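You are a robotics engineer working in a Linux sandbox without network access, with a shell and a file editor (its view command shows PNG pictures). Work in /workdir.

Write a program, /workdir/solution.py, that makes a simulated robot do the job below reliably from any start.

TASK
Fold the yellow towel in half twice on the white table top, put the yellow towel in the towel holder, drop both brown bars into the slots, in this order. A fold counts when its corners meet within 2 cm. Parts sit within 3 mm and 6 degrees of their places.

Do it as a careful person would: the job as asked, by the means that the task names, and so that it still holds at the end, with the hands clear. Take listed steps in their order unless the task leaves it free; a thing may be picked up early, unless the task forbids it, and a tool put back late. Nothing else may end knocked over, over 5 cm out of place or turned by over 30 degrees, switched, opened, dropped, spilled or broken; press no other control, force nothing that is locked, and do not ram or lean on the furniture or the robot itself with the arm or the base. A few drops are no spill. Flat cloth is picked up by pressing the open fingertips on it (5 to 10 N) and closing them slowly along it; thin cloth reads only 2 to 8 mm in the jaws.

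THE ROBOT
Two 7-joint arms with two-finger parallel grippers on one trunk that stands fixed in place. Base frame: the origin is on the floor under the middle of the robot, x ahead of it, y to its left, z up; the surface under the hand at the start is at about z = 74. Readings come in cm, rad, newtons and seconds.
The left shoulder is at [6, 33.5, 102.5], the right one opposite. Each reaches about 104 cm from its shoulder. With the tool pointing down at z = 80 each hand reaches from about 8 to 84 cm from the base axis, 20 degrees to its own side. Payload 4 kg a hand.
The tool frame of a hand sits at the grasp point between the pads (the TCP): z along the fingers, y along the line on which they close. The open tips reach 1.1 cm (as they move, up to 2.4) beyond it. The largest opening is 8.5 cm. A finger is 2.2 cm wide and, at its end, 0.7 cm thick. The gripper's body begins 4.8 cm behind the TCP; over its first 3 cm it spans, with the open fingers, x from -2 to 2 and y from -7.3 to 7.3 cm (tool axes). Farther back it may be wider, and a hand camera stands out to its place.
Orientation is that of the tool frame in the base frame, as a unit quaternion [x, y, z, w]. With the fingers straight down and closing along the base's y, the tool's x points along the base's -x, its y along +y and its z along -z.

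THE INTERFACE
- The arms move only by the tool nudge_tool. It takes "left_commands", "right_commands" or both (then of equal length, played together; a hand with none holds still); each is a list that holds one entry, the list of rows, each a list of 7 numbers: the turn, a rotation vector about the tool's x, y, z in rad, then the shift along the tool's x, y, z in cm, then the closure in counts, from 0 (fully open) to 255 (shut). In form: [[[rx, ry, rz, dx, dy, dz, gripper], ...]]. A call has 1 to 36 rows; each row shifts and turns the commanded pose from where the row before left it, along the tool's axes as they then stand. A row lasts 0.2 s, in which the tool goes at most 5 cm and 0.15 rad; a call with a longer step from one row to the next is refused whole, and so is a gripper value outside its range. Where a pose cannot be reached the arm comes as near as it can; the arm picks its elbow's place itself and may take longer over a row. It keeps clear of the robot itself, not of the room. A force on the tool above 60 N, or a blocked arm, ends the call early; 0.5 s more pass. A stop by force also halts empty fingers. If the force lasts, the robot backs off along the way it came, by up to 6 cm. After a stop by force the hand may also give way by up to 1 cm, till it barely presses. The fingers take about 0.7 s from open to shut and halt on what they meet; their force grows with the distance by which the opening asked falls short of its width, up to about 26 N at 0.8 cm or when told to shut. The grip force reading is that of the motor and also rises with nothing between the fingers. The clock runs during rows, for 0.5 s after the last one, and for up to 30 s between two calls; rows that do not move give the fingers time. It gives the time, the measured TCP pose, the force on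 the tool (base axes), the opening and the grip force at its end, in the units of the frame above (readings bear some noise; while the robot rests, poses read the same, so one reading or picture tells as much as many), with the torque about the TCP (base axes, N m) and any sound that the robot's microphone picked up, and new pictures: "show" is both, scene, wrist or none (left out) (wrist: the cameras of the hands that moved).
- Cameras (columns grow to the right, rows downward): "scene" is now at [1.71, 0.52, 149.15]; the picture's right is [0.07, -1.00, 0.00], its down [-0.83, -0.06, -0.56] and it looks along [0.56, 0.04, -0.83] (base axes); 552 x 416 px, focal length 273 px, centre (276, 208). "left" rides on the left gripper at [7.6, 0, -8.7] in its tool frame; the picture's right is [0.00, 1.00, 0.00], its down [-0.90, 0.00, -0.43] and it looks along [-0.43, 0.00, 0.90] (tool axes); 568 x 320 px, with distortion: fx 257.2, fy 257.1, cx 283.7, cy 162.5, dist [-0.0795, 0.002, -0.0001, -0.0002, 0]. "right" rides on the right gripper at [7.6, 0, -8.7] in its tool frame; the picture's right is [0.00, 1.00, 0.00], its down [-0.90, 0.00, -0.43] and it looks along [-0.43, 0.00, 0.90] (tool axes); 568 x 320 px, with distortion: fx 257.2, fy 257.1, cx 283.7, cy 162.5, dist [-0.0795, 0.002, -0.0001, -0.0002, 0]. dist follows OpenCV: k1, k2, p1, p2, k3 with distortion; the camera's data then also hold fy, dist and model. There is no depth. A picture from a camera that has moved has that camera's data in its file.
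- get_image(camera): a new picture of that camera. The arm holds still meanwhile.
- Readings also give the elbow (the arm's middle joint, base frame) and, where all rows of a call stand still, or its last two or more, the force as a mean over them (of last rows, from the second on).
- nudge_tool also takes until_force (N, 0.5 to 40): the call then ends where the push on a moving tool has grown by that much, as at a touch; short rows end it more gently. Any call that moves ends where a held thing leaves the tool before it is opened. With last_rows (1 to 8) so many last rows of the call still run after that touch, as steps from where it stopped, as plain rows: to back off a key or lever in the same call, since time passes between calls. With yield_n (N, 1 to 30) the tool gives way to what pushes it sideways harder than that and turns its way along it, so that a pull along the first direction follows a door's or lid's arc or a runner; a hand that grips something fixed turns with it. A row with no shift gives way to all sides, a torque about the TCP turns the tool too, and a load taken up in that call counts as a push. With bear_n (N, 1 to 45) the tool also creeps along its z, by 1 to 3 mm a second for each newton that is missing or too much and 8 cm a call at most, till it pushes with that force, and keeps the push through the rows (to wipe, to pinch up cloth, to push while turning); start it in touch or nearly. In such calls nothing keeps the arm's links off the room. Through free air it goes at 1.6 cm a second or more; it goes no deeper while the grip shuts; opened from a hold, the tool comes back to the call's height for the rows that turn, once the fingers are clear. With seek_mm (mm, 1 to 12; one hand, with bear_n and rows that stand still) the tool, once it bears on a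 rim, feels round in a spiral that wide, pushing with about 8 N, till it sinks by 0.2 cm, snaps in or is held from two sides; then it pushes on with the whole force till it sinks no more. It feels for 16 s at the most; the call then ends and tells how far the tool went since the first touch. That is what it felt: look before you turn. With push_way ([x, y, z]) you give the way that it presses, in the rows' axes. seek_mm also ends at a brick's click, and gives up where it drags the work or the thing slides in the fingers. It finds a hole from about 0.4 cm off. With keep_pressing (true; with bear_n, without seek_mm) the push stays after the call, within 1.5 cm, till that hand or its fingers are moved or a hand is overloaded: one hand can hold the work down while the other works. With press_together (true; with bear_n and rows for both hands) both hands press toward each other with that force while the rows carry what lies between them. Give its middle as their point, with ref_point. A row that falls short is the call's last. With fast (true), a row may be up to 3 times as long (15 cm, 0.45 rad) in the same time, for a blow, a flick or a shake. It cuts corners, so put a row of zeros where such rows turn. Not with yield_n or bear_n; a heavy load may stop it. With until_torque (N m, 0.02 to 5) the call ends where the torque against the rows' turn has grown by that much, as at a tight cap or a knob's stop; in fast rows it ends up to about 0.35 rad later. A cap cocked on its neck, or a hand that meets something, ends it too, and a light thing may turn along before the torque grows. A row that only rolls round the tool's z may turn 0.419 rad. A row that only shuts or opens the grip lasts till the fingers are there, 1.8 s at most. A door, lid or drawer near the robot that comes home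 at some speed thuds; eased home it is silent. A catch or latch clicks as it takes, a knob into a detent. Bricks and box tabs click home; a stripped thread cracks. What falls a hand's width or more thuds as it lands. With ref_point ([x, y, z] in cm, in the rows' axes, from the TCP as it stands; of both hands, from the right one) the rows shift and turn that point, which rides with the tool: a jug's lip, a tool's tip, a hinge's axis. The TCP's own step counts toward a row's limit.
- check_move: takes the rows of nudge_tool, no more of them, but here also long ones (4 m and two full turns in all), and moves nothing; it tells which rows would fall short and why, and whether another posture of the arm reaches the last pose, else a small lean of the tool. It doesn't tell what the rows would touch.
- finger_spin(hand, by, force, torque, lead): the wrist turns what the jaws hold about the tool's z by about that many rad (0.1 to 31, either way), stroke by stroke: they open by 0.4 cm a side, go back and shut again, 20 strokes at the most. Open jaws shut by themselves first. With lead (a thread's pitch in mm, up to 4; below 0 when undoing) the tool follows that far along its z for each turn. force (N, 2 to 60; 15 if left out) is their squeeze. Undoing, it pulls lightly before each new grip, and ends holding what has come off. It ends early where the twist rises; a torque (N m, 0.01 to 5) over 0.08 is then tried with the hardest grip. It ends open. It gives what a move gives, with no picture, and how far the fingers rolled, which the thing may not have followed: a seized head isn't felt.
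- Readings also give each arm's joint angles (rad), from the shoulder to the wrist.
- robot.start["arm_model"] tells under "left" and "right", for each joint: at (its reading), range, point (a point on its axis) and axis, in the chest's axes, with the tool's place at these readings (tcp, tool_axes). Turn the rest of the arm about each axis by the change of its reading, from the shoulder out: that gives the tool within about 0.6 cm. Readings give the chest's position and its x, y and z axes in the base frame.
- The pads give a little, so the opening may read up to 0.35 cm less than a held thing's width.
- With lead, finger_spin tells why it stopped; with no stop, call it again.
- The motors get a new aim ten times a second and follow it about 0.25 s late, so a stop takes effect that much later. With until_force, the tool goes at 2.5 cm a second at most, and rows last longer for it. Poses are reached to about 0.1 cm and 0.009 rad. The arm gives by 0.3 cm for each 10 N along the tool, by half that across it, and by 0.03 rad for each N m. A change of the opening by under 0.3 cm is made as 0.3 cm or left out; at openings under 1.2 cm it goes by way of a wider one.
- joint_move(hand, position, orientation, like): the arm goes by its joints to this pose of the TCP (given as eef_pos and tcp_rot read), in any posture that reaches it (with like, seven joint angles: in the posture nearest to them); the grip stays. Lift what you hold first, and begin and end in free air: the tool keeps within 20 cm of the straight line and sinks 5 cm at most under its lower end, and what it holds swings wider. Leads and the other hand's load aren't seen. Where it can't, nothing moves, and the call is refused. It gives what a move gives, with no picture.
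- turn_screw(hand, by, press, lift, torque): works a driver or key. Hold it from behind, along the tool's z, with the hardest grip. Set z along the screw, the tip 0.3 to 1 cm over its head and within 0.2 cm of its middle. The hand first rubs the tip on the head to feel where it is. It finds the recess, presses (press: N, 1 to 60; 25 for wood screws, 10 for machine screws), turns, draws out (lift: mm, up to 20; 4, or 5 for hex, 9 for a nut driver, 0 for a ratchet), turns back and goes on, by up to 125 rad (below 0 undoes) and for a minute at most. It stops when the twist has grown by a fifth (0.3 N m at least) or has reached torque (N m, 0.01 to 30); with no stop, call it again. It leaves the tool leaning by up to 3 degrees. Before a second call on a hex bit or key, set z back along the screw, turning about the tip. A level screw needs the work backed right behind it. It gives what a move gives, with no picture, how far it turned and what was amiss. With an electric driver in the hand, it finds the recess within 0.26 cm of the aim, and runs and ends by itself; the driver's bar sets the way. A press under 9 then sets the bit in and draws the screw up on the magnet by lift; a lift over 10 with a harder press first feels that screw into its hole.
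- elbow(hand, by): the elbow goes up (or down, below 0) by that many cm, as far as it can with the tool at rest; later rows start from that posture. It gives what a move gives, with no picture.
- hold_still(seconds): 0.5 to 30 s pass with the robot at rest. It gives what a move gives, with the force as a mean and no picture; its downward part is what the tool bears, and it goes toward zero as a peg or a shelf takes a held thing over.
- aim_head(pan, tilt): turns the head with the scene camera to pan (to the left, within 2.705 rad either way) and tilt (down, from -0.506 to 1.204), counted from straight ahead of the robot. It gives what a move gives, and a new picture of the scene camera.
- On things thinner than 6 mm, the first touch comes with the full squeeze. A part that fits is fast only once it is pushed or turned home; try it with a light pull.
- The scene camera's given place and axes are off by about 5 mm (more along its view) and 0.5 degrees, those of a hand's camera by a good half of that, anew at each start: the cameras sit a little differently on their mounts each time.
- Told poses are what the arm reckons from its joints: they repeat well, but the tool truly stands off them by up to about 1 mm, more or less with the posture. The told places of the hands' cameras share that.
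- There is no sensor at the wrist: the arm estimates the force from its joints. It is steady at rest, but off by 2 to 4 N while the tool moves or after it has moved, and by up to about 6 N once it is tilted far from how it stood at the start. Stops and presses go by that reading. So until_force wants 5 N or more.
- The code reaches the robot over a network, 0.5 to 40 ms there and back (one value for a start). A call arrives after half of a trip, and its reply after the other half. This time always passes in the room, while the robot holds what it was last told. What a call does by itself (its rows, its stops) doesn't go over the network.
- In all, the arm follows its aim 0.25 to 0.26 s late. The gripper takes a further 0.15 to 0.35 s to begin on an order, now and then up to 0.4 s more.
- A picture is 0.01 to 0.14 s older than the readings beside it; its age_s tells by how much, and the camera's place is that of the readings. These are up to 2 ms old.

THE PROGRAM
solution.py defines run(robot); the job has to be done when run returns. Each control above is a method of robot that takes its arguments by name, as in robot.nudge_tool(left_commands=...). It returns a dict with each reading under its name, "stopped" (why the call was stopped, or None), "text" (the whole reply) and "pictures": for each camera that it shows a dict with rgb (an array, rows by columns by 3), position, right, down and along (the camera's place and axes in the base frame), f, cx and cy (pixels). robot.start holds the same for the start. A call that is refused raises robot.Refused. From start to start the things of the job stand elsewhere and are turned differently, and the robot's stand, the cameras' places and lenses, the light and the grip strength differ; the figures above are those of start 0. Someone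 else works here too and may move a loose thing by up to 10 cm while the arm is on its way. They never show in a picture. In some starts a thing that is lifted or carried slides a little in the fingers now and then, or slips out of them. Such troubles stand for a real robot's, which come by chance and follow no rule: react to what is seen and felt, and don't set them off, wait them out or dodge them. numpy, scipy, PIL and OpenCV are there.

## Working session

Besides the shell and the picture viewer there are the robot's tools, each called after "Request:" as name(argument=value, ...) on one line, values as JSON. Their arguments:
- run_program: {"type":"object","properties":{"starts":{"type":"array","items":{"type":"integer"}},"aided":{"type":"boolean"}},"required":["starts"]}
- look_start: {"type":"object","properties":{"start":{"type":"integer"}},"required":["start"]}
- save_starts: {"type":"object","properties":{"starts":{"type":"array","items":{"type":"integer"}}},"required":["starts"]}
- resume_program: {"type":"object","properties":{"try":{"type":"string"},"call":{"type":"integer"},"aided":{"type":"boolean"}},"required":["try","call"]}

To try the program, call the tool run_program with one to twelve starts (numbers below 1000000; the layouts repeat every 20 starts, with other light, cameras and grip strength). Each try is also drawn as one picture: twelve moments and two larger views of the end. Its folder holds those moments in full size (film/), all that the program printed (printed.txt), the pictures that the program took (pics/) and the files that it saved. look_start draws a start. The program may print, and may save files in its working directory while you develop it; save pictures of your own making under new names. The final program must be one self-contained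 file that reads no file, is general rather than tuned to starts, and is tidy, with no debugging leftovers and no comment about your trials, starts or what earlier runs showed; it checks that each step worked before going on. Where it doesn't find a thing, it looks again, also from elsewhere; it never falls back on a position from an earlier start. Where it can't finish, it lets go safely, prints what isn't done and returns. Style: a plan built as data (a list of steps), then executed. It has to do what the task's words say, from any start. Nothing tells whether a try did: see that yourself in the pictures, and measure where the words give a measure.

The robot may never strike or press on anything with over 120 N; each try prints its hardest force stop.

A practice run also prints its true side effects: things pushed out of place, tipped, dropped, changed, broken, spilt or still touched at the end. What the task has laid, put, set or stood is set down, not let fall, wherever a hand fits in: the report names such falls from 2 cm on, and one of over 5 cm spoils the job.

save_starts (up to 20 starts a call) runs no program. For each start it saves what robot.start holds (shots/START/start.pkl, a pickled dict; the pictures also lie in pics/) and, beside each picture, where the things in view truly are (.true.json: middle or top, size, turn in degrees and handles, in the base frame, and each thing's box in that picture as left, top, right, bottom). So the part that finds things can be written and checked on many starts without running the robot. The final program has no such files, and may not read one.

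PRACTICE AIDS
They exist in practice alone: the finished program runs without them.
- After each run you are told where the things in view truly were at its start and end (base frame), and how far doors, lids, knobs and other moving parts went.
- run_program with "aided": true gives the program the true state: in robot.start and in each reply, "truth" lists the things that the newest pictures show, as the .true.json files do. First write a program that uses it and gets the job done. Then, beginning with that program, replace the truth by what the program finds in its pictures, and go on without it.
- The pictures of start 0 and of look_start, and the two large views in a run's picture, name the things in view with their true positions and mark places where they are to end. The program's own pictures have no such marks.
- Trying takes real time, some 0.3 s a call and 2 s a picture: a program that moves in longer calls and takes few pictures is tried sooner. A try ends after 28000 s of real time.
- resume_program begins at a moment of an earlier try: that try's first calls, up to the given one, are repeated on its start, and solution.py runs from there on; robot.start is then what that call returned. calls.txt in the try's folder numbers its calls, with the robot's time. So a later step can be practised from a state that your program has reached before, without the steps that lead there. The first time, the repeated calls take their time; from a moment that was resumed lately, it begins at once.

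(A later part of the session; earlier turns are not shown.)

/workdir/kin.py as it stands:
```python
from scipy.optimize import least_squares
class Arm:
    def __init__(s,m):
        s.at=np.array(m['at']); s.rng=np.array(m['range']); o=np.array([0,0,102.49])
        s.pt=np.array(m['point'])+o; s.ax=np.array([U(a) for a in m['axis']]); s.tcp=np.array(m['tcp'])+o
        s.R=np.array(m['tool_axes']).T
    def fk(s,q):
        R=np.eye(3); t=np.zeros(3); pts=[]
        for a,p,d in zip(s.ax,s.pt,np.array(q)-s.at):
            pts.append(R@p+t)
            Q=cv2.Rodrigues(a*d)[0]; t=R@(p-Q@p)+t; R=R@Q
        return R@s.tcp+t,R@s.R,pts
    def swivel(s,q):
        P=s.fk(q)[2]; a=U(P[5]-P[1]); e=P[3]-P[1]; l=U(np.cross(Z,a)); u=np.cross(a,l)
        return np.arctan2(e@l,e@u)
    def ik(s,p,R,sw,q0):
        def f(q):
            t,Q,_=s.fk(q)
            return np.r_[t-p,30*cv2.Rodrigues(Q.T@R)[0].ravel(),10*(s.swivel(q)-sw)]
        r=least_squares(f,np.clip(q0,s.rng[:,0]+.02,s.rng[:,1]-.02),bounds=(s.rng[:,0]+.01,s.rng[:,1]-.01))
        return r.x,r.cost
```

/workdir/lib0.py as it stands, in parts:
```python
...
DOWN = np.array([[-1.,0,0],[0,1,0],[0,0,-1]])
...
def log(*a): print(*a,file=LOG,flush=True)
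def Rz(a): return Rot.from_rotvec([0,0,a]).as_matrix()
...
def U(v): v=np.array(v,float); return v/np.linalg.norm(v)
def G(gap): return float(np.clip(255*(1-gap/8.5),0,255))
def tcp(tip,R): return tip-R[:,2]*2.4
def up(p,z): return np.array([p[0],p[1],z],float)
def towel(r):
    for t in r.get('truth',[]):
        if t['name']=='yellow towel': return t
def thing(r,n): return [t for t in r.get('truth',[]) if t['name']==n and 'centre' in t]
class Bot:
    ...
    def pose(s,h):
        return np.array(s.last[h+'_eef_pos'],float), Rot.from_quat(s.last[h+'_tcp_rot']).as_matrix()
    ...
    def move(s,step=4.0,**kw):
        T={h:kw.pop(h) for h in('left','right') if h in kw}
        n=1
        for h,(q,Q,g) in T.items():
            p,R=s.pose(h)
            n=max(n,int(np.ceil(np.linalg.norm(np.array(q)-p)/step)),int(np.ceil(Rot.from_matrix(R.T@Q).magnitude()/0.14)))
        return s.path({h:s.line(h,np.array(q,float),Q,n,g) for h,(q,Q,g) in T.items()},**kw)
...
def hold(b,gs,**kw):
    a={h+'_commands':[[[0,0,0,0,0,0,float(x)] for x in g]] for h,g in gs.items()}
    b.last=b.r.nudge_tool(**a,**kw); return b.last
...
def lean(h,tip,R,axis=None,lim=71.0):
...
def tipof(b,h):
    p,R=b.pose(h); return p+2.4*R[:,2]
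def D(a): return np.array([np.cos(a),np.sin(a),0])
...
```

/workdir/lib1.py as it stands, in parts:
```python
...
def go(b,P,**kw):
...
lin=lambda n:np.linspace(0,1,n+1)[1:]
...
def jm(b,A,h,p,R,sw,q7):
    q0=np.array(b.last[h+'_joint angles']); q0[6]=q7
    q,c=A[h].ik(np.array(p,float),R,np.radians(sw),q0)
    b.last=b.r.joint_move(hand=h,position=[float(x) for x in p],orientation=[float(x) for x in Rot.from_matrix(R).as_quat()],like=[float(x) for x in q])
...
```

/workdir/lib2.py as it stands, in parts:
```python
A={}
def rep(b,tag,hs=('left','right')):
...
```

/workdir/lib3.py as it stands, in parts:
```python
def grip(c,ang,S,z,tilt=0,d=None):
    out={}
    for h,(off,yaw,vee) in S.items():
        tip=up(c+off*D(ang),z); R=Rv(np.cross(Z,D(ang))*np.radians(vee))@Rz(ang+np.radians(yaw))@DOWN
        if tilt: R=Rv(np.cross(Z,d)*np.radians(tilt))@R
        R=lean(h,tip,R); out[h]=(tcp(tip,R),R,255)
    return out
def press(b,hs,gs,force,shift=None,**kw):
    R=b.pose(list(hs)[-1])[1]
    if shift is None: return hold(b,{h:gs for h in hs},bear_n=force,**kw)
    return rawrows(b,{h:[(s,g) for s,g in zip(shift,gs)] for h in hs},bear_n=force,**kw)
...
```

```bash
cd /workdir; for s in 7 10 2 12; do echo == $s; head -1 runs/009_start$s/log.txt; grep -v outline runs/009_start$s/log.txt | sed 's/ | .*//' | grep -v "^  " | cut -c1-110 | sed -n '2p;4p;7p;9p;11,30p'; done; grep STOP -B1 runs/009_start7/log.txt | cut -c1-260
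```

```text
== 7
B [54.  25.5 77. ]
closed l:[ 67.5 -10.7  74.3] g0.23 e5/-28 r:[40.3 -9.7 74.2] g0.23 e-24/-14
F1 over l:[37.1  6.1 95.4] g0.2 e16/-23 r:[ 37.1 -21.   95.5] g0.23 e-36/-11
closed l:[58.5 -7.4 74.3] g0.23 e8/-11 r:[40.7 -6.7 74.7] g0.59 e-29/-34
F2 over l:[58.   1.2 89.5] g0.23 e3/-23 r:[40.   1.2 89.4] g0.47 e-47/-50
F2 up l:[ 57.9 -13.8  85.1] g3.51 e3/-14 r:[ 40.1 -13.8  85.4] g3.47 e-48/-40
closed l:[ 57.  -10.5  74.4] g0.55 e7/-9 r:[ 39.7 -12.   74.4] g0.51 e-32/-30
T1 lift l:[ 57.  -10.1  95.2] g0.47 e10/-9 r:[ 39.7 -12.2  95.7] g0.47 e-38/-31
T1 over l:[57.7  0.3 84.2] g0.31 e7/-13 r:[40.4  0.4 84.2] g0.47 e-35/-35
T1 laid l:[57.7 -9.1 75.4] g0.31 e3/-13 r:[40.2 -9.2 75.3] g0.47 e-39/-32
T1 up l:[ 57.3 -13.4  80.1] g4.49 e2/24 r:[ 40.3 -14.3  81. ] g4.49 e-47/-38
swivel l:[ 57.1 -13.3  83.1] g4.49 e2/-9 r:[ 40.2 -14.3  81. ] g4.49 e-47/-38
closed l:[57.8 -7.1 74.3] g0.35 e5/-24 r:[40.4 -7.5 74.4] g0.59 e-28/-29
T2 lift l:[57.9 -6.8 95.2] g0.31 e10/-15 r:[40.3 -7.7 95.7] g0.47 e-34/-30
T2 over l:[62.7 32.3 83.2] g0.31 e35/24 r:[45.2 32.4 83.2] g0.43 e-9/-43
T2 laid l:[62.7 24.8 76. ] g0.31 e30/25 r:[45.3 24.8 76.1] g0.43 e-14/-41
T2 up l:[62.7 19.5 86. ] g4.52 e27/26 r:[45.3 19.6 86.1] g4.49 e-21/-41
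end l:[55.4 22.7 92.3] g8.5 e38/27 r:[ 45.1 -13.7  94.1] g8.46 e-39/-32
== 10
C [49.  25.5 77. ]
closed l:[62.9 -9.3 74.1] g0.24 e6/-25 r:[ 35.9 -10.6  74.2] g0.24 e-25/-17
F1 over l:[37.1  6.  95.3] g0.24 e16/-23 r:[ 37.  -21.   95.4] g0.24 e-39/-18
closed l:[58.5 -7.4 74.2] g0.72 e8/-12 r:[40.6 -7.  74.3] g0.96 e-32/-43
F2 over l:[58.   1.1 89.5] g0.29 e3/-23 r:[40.   1.2 89.4] g0.96 e-49/-57
F2 up l:[ 58.1 -13.6  85. ] g3.48 e3/-14 r:[ 40.  -13.8  85.2] g3.55 e-51/-50
closed l:[57.1 -8.2 74.4] g0.76 e8/-7 r:[39.7 -7.6 74.2] g0.29 e-31/-39
T1 lift l:[57.2 -7.5 95.2] g0.72 e11/-7 r:[39.7 -7.8 95.7] g0.29 e-37/-39
T1 over l:[57.7  0.3 80.1] g0.68 e6/-13 r:[40.3  0.4 80.1] g0.24 e-36/-41
T1 laid l:[57.7 -4.8 75.3] g0.68 e4/-12 r:[40.3 -4.7 75.1] g0.24 e-38/-37
T1 up l:[57.4 -9.  80.2] g7.51 e3/21 r:[40.3 -9.7 80.9] g7.48 e-45/-43
swivel l:[57.3 -8.8 83.1] g7.51 e3/1 r:[40.3 -9.7 80.9] g7.48 e-45/-43
closed l:[59.1 -0.5 74.7] g1.2 e13/-5 r:[41.8  1.  74.4] g0.68 e-24/-37
T2 lift l:[59.2  0.  95.2] g1.12 e18/10 r:[41.8  0.9 95.6] g0.43 e-28/-39
T2 over l:[57.8 30.5 76.1] g1.03 e31/15 r:[40.2 30.6 76.1] g0.43 e-10/-45
T2 laid l:[57.7 30.6 76. ] g1.03 e31/15 r:[40.2 30.6 76. ] g0.43 e-10/-45
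T2 up l:[57.6 24.  85.8] g7.56 e29/16 r:[40.3 23.8 85.9] g7.56 e-17/-44
end l:[49.  23.5 93.7] g8.52 e37/16 r:[ 45.1 -20.   95.5] g8.52 e-44/-36
== 2
E [39.  35.5 77. ]
closed l:[53.7 -1.3 74.1] g0.29 e5/-28 r:[26.5 -1.1 74.1] g0.29 e-19/-25
F1 over l:[32.2 16.1 95.5] g0.24 e28/-7 r:[ 32.1 -10.9  95.5] g0.24 e-42/-48
closed l:[53.7  2.8 74.2] g0.45 e11/-13 r:[35.7  2.8 74.3] g1.15 e-26/-70
F2 over l:[53.  11.2 89.5] g0.4 e6/-15 r:[34.9 11.1 89.4] g1.12 e-40/-80
F2 up l:[53.  -3.9 85.3] g3.47 e6/-8 r:[35.1 -3.8 85.3] g3.52 e-46/-75
closed l:[52.6 -0.9 74.2] g0.99 e10/-5 r:[35.2 -0.3 74.3] g0.35 e-33/-67
T1 lift l:[52.5 -0.4 95.2] g0.96 e17/-1 r:[35.2 -0.5 95.6] g0.35 e-32/-65
T1 over l:[52.8 10.5 83.3] g0.96 e14/-3 r:[35.3 10.6 83.2] g0.35 e-30/-68
T1 laid l:[52.7  2.1 75.3] g0.96 e8/-3 r:[35.3  2.1 75.3] g0.35 e-37/-67
T1 up l:[52.6 -3.8 85.4] g6.0 e7/-3 r:[35.3 -3.9 85.4] g6.05 e-46/-70
swivel l:[52.6 -3.8 88.4] g6.0 e3/-28 r:[35.2 -3.9 85.4] g6.05 e-45/-70
closed l:[53.   4.7 74.4] g1.09 e9/-16 r:[35.4  5.  74.3] g0.83 e-27/-62
T2 lift l:[52.7  5.1 95.3] g1.04 e22/2 r:[35.5  4.8 95.6] g0.8 e-27/-61
T2 over l:[47.6 42.9 83. ] g0.99 e38/11 r:[30.3 43.  83. ] g0.77 e0/-69
T2 laid l:[47.7 35.6 76.1] g0.99 e34/12 r:[30.4 35.6 76. ] g0.77 e-6/-64
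T2 up l:[47.7 29.5 86.1] g5.95 e32/14 r:[30.3 29.6 86.1] g6.0 e-12/-63
end l:[39.  33.5 93.5] g8.51 e37/8 r:[ 44.7 -20.   95.8] g8.48 e-49/-66
== 12
B [54.  40.5 77. ]
closed l:[68.7  3.7 74.1] g0.29 e16/-3 r:[41.7  4.  74.2] g0.25 e-15/-12
F1 over l:[37.1 21.  95.4] g0.29 e30/-2 r:[37.  -6.  95.4] g0.25 e-31/-18
closed l:[58.8  7.6 74.1] g0.32 e21/8 r:[40.8  7.6 74.3] g0.47 e-19/-40
F2 over l:[57.9 16.2 89.5] g0.29 e12/-3 r:[40.  16.2 89.5] g0.43 e-33/-46
F2 up l:[58.1  1.1 85.4] g3.49 e10/3 r:[40.1  1.2 85.3] g3.53 e-36/-40
closed l:[57.6  2.2 74.2] g0.4 e18/10 r:[40.5  2.7 74.5] g0.68 e-22/-35
T1 lift l:[57.6  2.6 95.2] g0.36 e21/9 r:[40.2  2.7 95.7] g0.61 e-27/-36
T1 over l:[57.9 15.7 85.1] g0.36 e20/4 r:[40.4 15.7 85. ] g0.61 e-24/-39
T1 laid l:[57.7  5.5 75.3] g0.36 e12/5 r:[40.3  5.5 75.3] g0.61 e-28/-34
T1 up l:[57.8  0.2 85.4] g4.46 e10/5 r:[40.   0.3 85.2] g4.54 e-37/-40
swivel l:[57.8  0.1 88.4] g4.46 e5/-29 r:[40.   0.3 85.2] g4.54 e-37/-40
closed l:[57.9  6.5 74.2] g0.4 e15/-10 r:[40.6  7.2 74.5] g0.86 e-18/-36
T2 lift l:[57.9  7.1 95.4] g0.36 e23/8 r:[40.5  7.1 95.5] g0.32 e-23/-37
T2 over l:[62.7 48.3 85.1] g0.36 e41/16 r:[45.4 48.4 85. ] g0.32 e-2/-46
T2 laid l:[62.6 38.8 76. ] g0.36 e36/16 r:[45.3 38.8 76. ] g0.32 e-3/-48
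T2 up l:[62.7 33.5 86.1] g4.54 e34/18 r:[45.2 33.5 86. ] g4.54 e-9/-45
end l:[54.  38.5 93.6] g8.53 e44/20 r:[ 45.  -20.1  95.7] g8.53 e-42/-33
end l:[55.4 22.7 92.3] g8.5 e38/27 r:[ 45.1 -13.7  94.1] g8.46 e-39/-32 | [44.2 31.3 77.3] d[[1.5,0.2,-2.2],[-2.3,-2.9,-2.4],[-0.2,-5.2,-2.4]] M5.7 top78.0
    STOP stopped in row 10 (left hand): the arm was blocked (upper arm on somet
```

```bash
cd /workdir; cat > lib4.py <<'E'
def tuck(b,target=-35):
    q=b.last['left_joint angles']; s=np.degrees(A['left'].swivel(q))
    if not target+8<s<-2: return
    P=A['left'].fk(q)[2]; a=U(P[5]-P[1]); e=P[3]-P[1]; r=np.linalg.norm(e-a*(e@a))*np.hypot(a[0],a[1])
    try: b.last=b.r.elbow(hand='left',by=float(r*(np.cos(np.radians(target))-np.cos(np.radians(s)))))
    except Exception as ex: log('    elbow refused',ex)
    log('    tuck %.0f -> %.0f'%(s,np.degrees(A['left'].swivel(b.last['left_joint angles']))))
def vertical(b,h): return [float(x) for x in b.pose(h)[1].T@-Z]
def pinch4(b,c,ang,S,gap,force=7):
    P=lambda z:{h:(p,R,G(gap)) for h,(p,R,_) in grip(c,ang,S,z).items()}
    b.move(**P(86),show='wrist'); b.move(**P(75.0),step=2,show='wrist')
    press(b,S,[G(gap)]*8,force)
    press(b,S,list(np.linspace(G(gap),G(1.0),int(gap*1.2)+1)[1:])+[255],force,show='wrist')
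    rep(b,'closed',S)
def lift4(b,c,ang,S,zc,tag):
    go(b,[grip(c,ang,S,74.2+(zc-74.2)*t) for t in lin(10)],show='wrist'); rep(b,tag+'lift',S)
def swing(b,c,ang,c1,ang1,S,zc,tilt,d,parts=1):
    e=lambda t:(1-np.cos(np.pi*t))/2
    for k in range(parts):
        if parts>1: tuck(b)
        go(b,[grip(c+(c1-c)*u,ang+(ang1-ang)*u,S,zc,tilt*u,d) for u in (k+e(lin(16//parts+2)))/parts])
def laypath(e,d,L,floor,zend,drag,lead):
    pts=[(0,L+2.2),(lead,L-0.8),(lead+(L-0.8-zend)*1.05,zend)]
    if drag: pts.append((pts[-1][0]+drag,zend))
    pts=np.array(pts); run=pts[-1,0]
    xs=np.unique(np.r_[np.linspace(0,run,int(run/0.9)),pts[:,0]])
    return [(up(e-d*(run-x),floor+np.interp(x,pts[:,0],pts[:,1])),x/run) for x in xs]
def lay4(b,c,ang,zc,e,ang1,S,d,L,floor,zend,drag,tag,t0=0,t1=10,lead=4.5,parts=1):
    P=laypath(e,d,L,floor,zend,drag,lead)
    swing(b,c,ang,P[0][0],ang1,S,zc,t0,d,parts); rep(b,tag+'over',S)
    go(b,[grip(P[0][0],ang1,S,zc+(P[0][0][2]-zc)*t,t0,d) for t in lin(4)]+[grip(p,ang1,S,p[2],t0+(t1-t0)*t,d) for p,t in P],show='wrist'); rep(b,tag+'laid',S)
def rise(b,S,tag,rel,show='wrist'):
    b.move(**{h:(b.pose(h)[0]+Z*10,b.pose(h)[1],G(rel)) for h in S},step=1.5,show=show); rep(b,tag+'up',S)
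def spread(b,S,d,gap,pull,floor):
    b.move(**{h:(b.pose(h)[0]+Z*(floor+0.7-tipof(b,h)[2]),b.pose(h)[1],255) for h in S},step=0.5)
    press(b,S,[255]*5,5)
    n=int(gap/0.4); gs=list(np.linspace(1.3,gap,n))+[gap]*6
    press(b,S,[G(g) for g in gs],5,[d*0,d*0.3]+[d*(gap-1.3)/2/(n-1)]*(n-1)+[d*pull/5]*5,show='wrist'); rep(b,'spread',S)
def view(b,T,show='wrist'):
    W={}
    for h,(p,yaw) in T.items():
        R=lean(h,np.array(p,float),Rz(np.radians(yaw))@DOWN); W[h]=(tcp(np.array(p,float),R),R,0)
    b.move(**W,show=show)
E
cat > exp.py <<'E'
LAY={(60.0,-1.5):0,(43.3,-4.2):1,(40.0,-1.5):2,(60.8,4.1):3,(45.0,-6.5):4,(50.0,3.5):5,(50.0,-1.5):6,(53.7,-10.5):7,(49.3,-10.2):10,(55.0,3.5):12,(55.0,-1.2):14,(51.5,-7.7):19,(53.8,6.5):15,(55.0,-1.5):11}
VAR={0:(4.4,4.9,'a'),5:(5,4.9,'a'),7:(4.4,4.9,'a'),3:(5,4.9,'a'),1:(4.4,4.9,'a'),14:(5,8.5,'a'),
     12:(4.4,4.9,'b'),6:(5,8.5,'b'),10:(5,4.9,'c'),15:(4.4,8.5,'c'),11:(5,4.9,'d'),19:(4.4,4.9,'d')}
TV={'a':(4.9,3.75,1.875),'b':(7.5,4.25,3.75),'c':(8.5,5.6,3.75),'d':(3.8,2.4,1.875)}
def transport(b,kind,goal,floor,tag,parts):
    t=towel(b.last); o=np.array(t['corners']); c=np.array(t['own_corners']); top=c[np.argmax(c[:,2])]
    i=np.argsort(o[:,1]); a,e=o[i[:2]][np.argsort(o[i[:2],0])]; ang=np.arctan2(*(e-a)[[1,0]]); n=D(ang+np.pi/2)
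    m=(a+e)/2; w=(c[0]-m)@n; log('   width %.2f'%w)
    gap,row,leg=TV[kind]; m=m+n*(w-15+row+0.15); d=D(-np.pi/2)
    S={'left':(8.6,180,0),'right':(-8.6,0,0)}
    pinch4(b,m,ang,S,gap,8); lift4(b,m,ang,S,95,tag)
    inner=round(row/1.875)*1.875+leg; L=15-inner; pull=1.5
    lay4(b,m,ang,95,goal+d*(7.5-inner-pull+0.3),0,S,d,L,floor,2.0,0.7,tag,t0=20,t1=5,parts=parts,lead=4)
    spread(b,S,d,2*leg+0.8,pull,floor); rise(b,S,tag,2*leg+0.8)
def run(robot):
    b=Bot(robot); A.update({h:Arm(robot.start['arm_model'][h]) for h in('left','right')})
    t=towel(robot.start); H=np.array(thing(robot.start,'towel holder')[0]['centre']); k=LAY[tuple(t['centre'][:2])]; g1,g2,kind=VAR[k]; log(kind,g1,g2,H)
    m=up(t['centre'],0)
    for dx,z,yaw in((-8,97,0),(0,93,90),(7,96,180)):
        view(b,{'left':(m+[dx,15,z],yaw),'right':(m+[dx,-15,z],-yaw)}); rep(b,'look')
    c=np.array(towel(b.last)['own_corners']); m=c.mean(0); u=c[0]-c[1]+c[3]-c[2]; ang=np.arctan2(u[1],u[0])
    view(b,{'left':(up(m+[13,8,0],92),180),'right':(up(m+[-13,-8,0],92),-180)},'none')
    S={'left':(13.1,180,0),'right':(-13.1,-180,0)}
    pinch4(b,m,ang,S,g1); lift4(b,m,ang,S,98,'F1 ')
    W=up(H+[np.clip(50-H[0],-1.5,7),-30.5,0],74)
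    lay4(b,m,ang,98,W+D(0)*8.6,np.pi/2,S,D(0),19.1,74,0.7,3.5,'F1 '); hold(b,{h:[G(1.8),G(3.5)] for h in S}); rise(b,S,'F1 ',3.5,'none')
    view(b,{'right':(up(W+[-4,-15,0],93),-60),'left':(up(W+[6,12,0],93),225)}); rep(b,'F1 look')
    view(b,{'right':(up(W+[-10,-8,0],93),0),'left':(up(W+[9,8,0],93),180)})
    c=np.array(towel(b.last)['own_corners']); w=c[0]-c[1]; ang=np.arctan2(w[1],w[0])-np.pi/2; m=(c[0]+c[1])/2*0.6+(c[2]+c[3])/2*0.4+D(ang)*10.3
    S={'left':(8.6,180,0),'right':(-8.6,0,0)}; leg=1.875*(1+(g2>6))
    pinch4(b,m,ang,S,g2); lift4(b,m,ang,S,92,'F2 ')
    W=up(W+[0,3.5,0],74)
    lay4(b,m,ang,92,W+D(-np.pi/2)*(7.5-leg),0,S,D(-np.pi/2),15-leg,74,0.7,3.5,'F2 '); hold(b,{h:[G(1.8),G(3.5)] for h in S}); rise(b,S,'F2 ',3.5)
    transport(b,kind,W,74,'T1 ',1)
    view(b,{'right':(up(W+[-12,-16,0],91),-20),'left':(up(W+[8,8,0],92),180)},'none')
    try:
        p,R=b.pose('left'); jm(b,A,'left',p,R,-35,b.last['left_joint angles'][6])
    except robot.Refused as ex: log('    jm refused',ex)
    view(b,{'right':(up(W+[-10,-8,0],91),0),'left':(up(W+[9,4,0],91),180)}); rep(b,'swivel')
    transport(b,kind,up(H+[0,1.5,0],74),74.8,'T2 ',3)
    view(b,{'right':([45,H[1]-45,95],0),'left':(up(H+[5,-8,0],93),180)}); rep(b,'end')
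    b.last=robot.aim_head(pan=1.0,tilt=0.9)
E
cat lib0.py kin.py lib1.py lib2.py lib3.py lib4.py exp.py > solution.py; python3 -c "
import ast;ast.parse(open('solution.py').read())"
```

```text
(no output)
```

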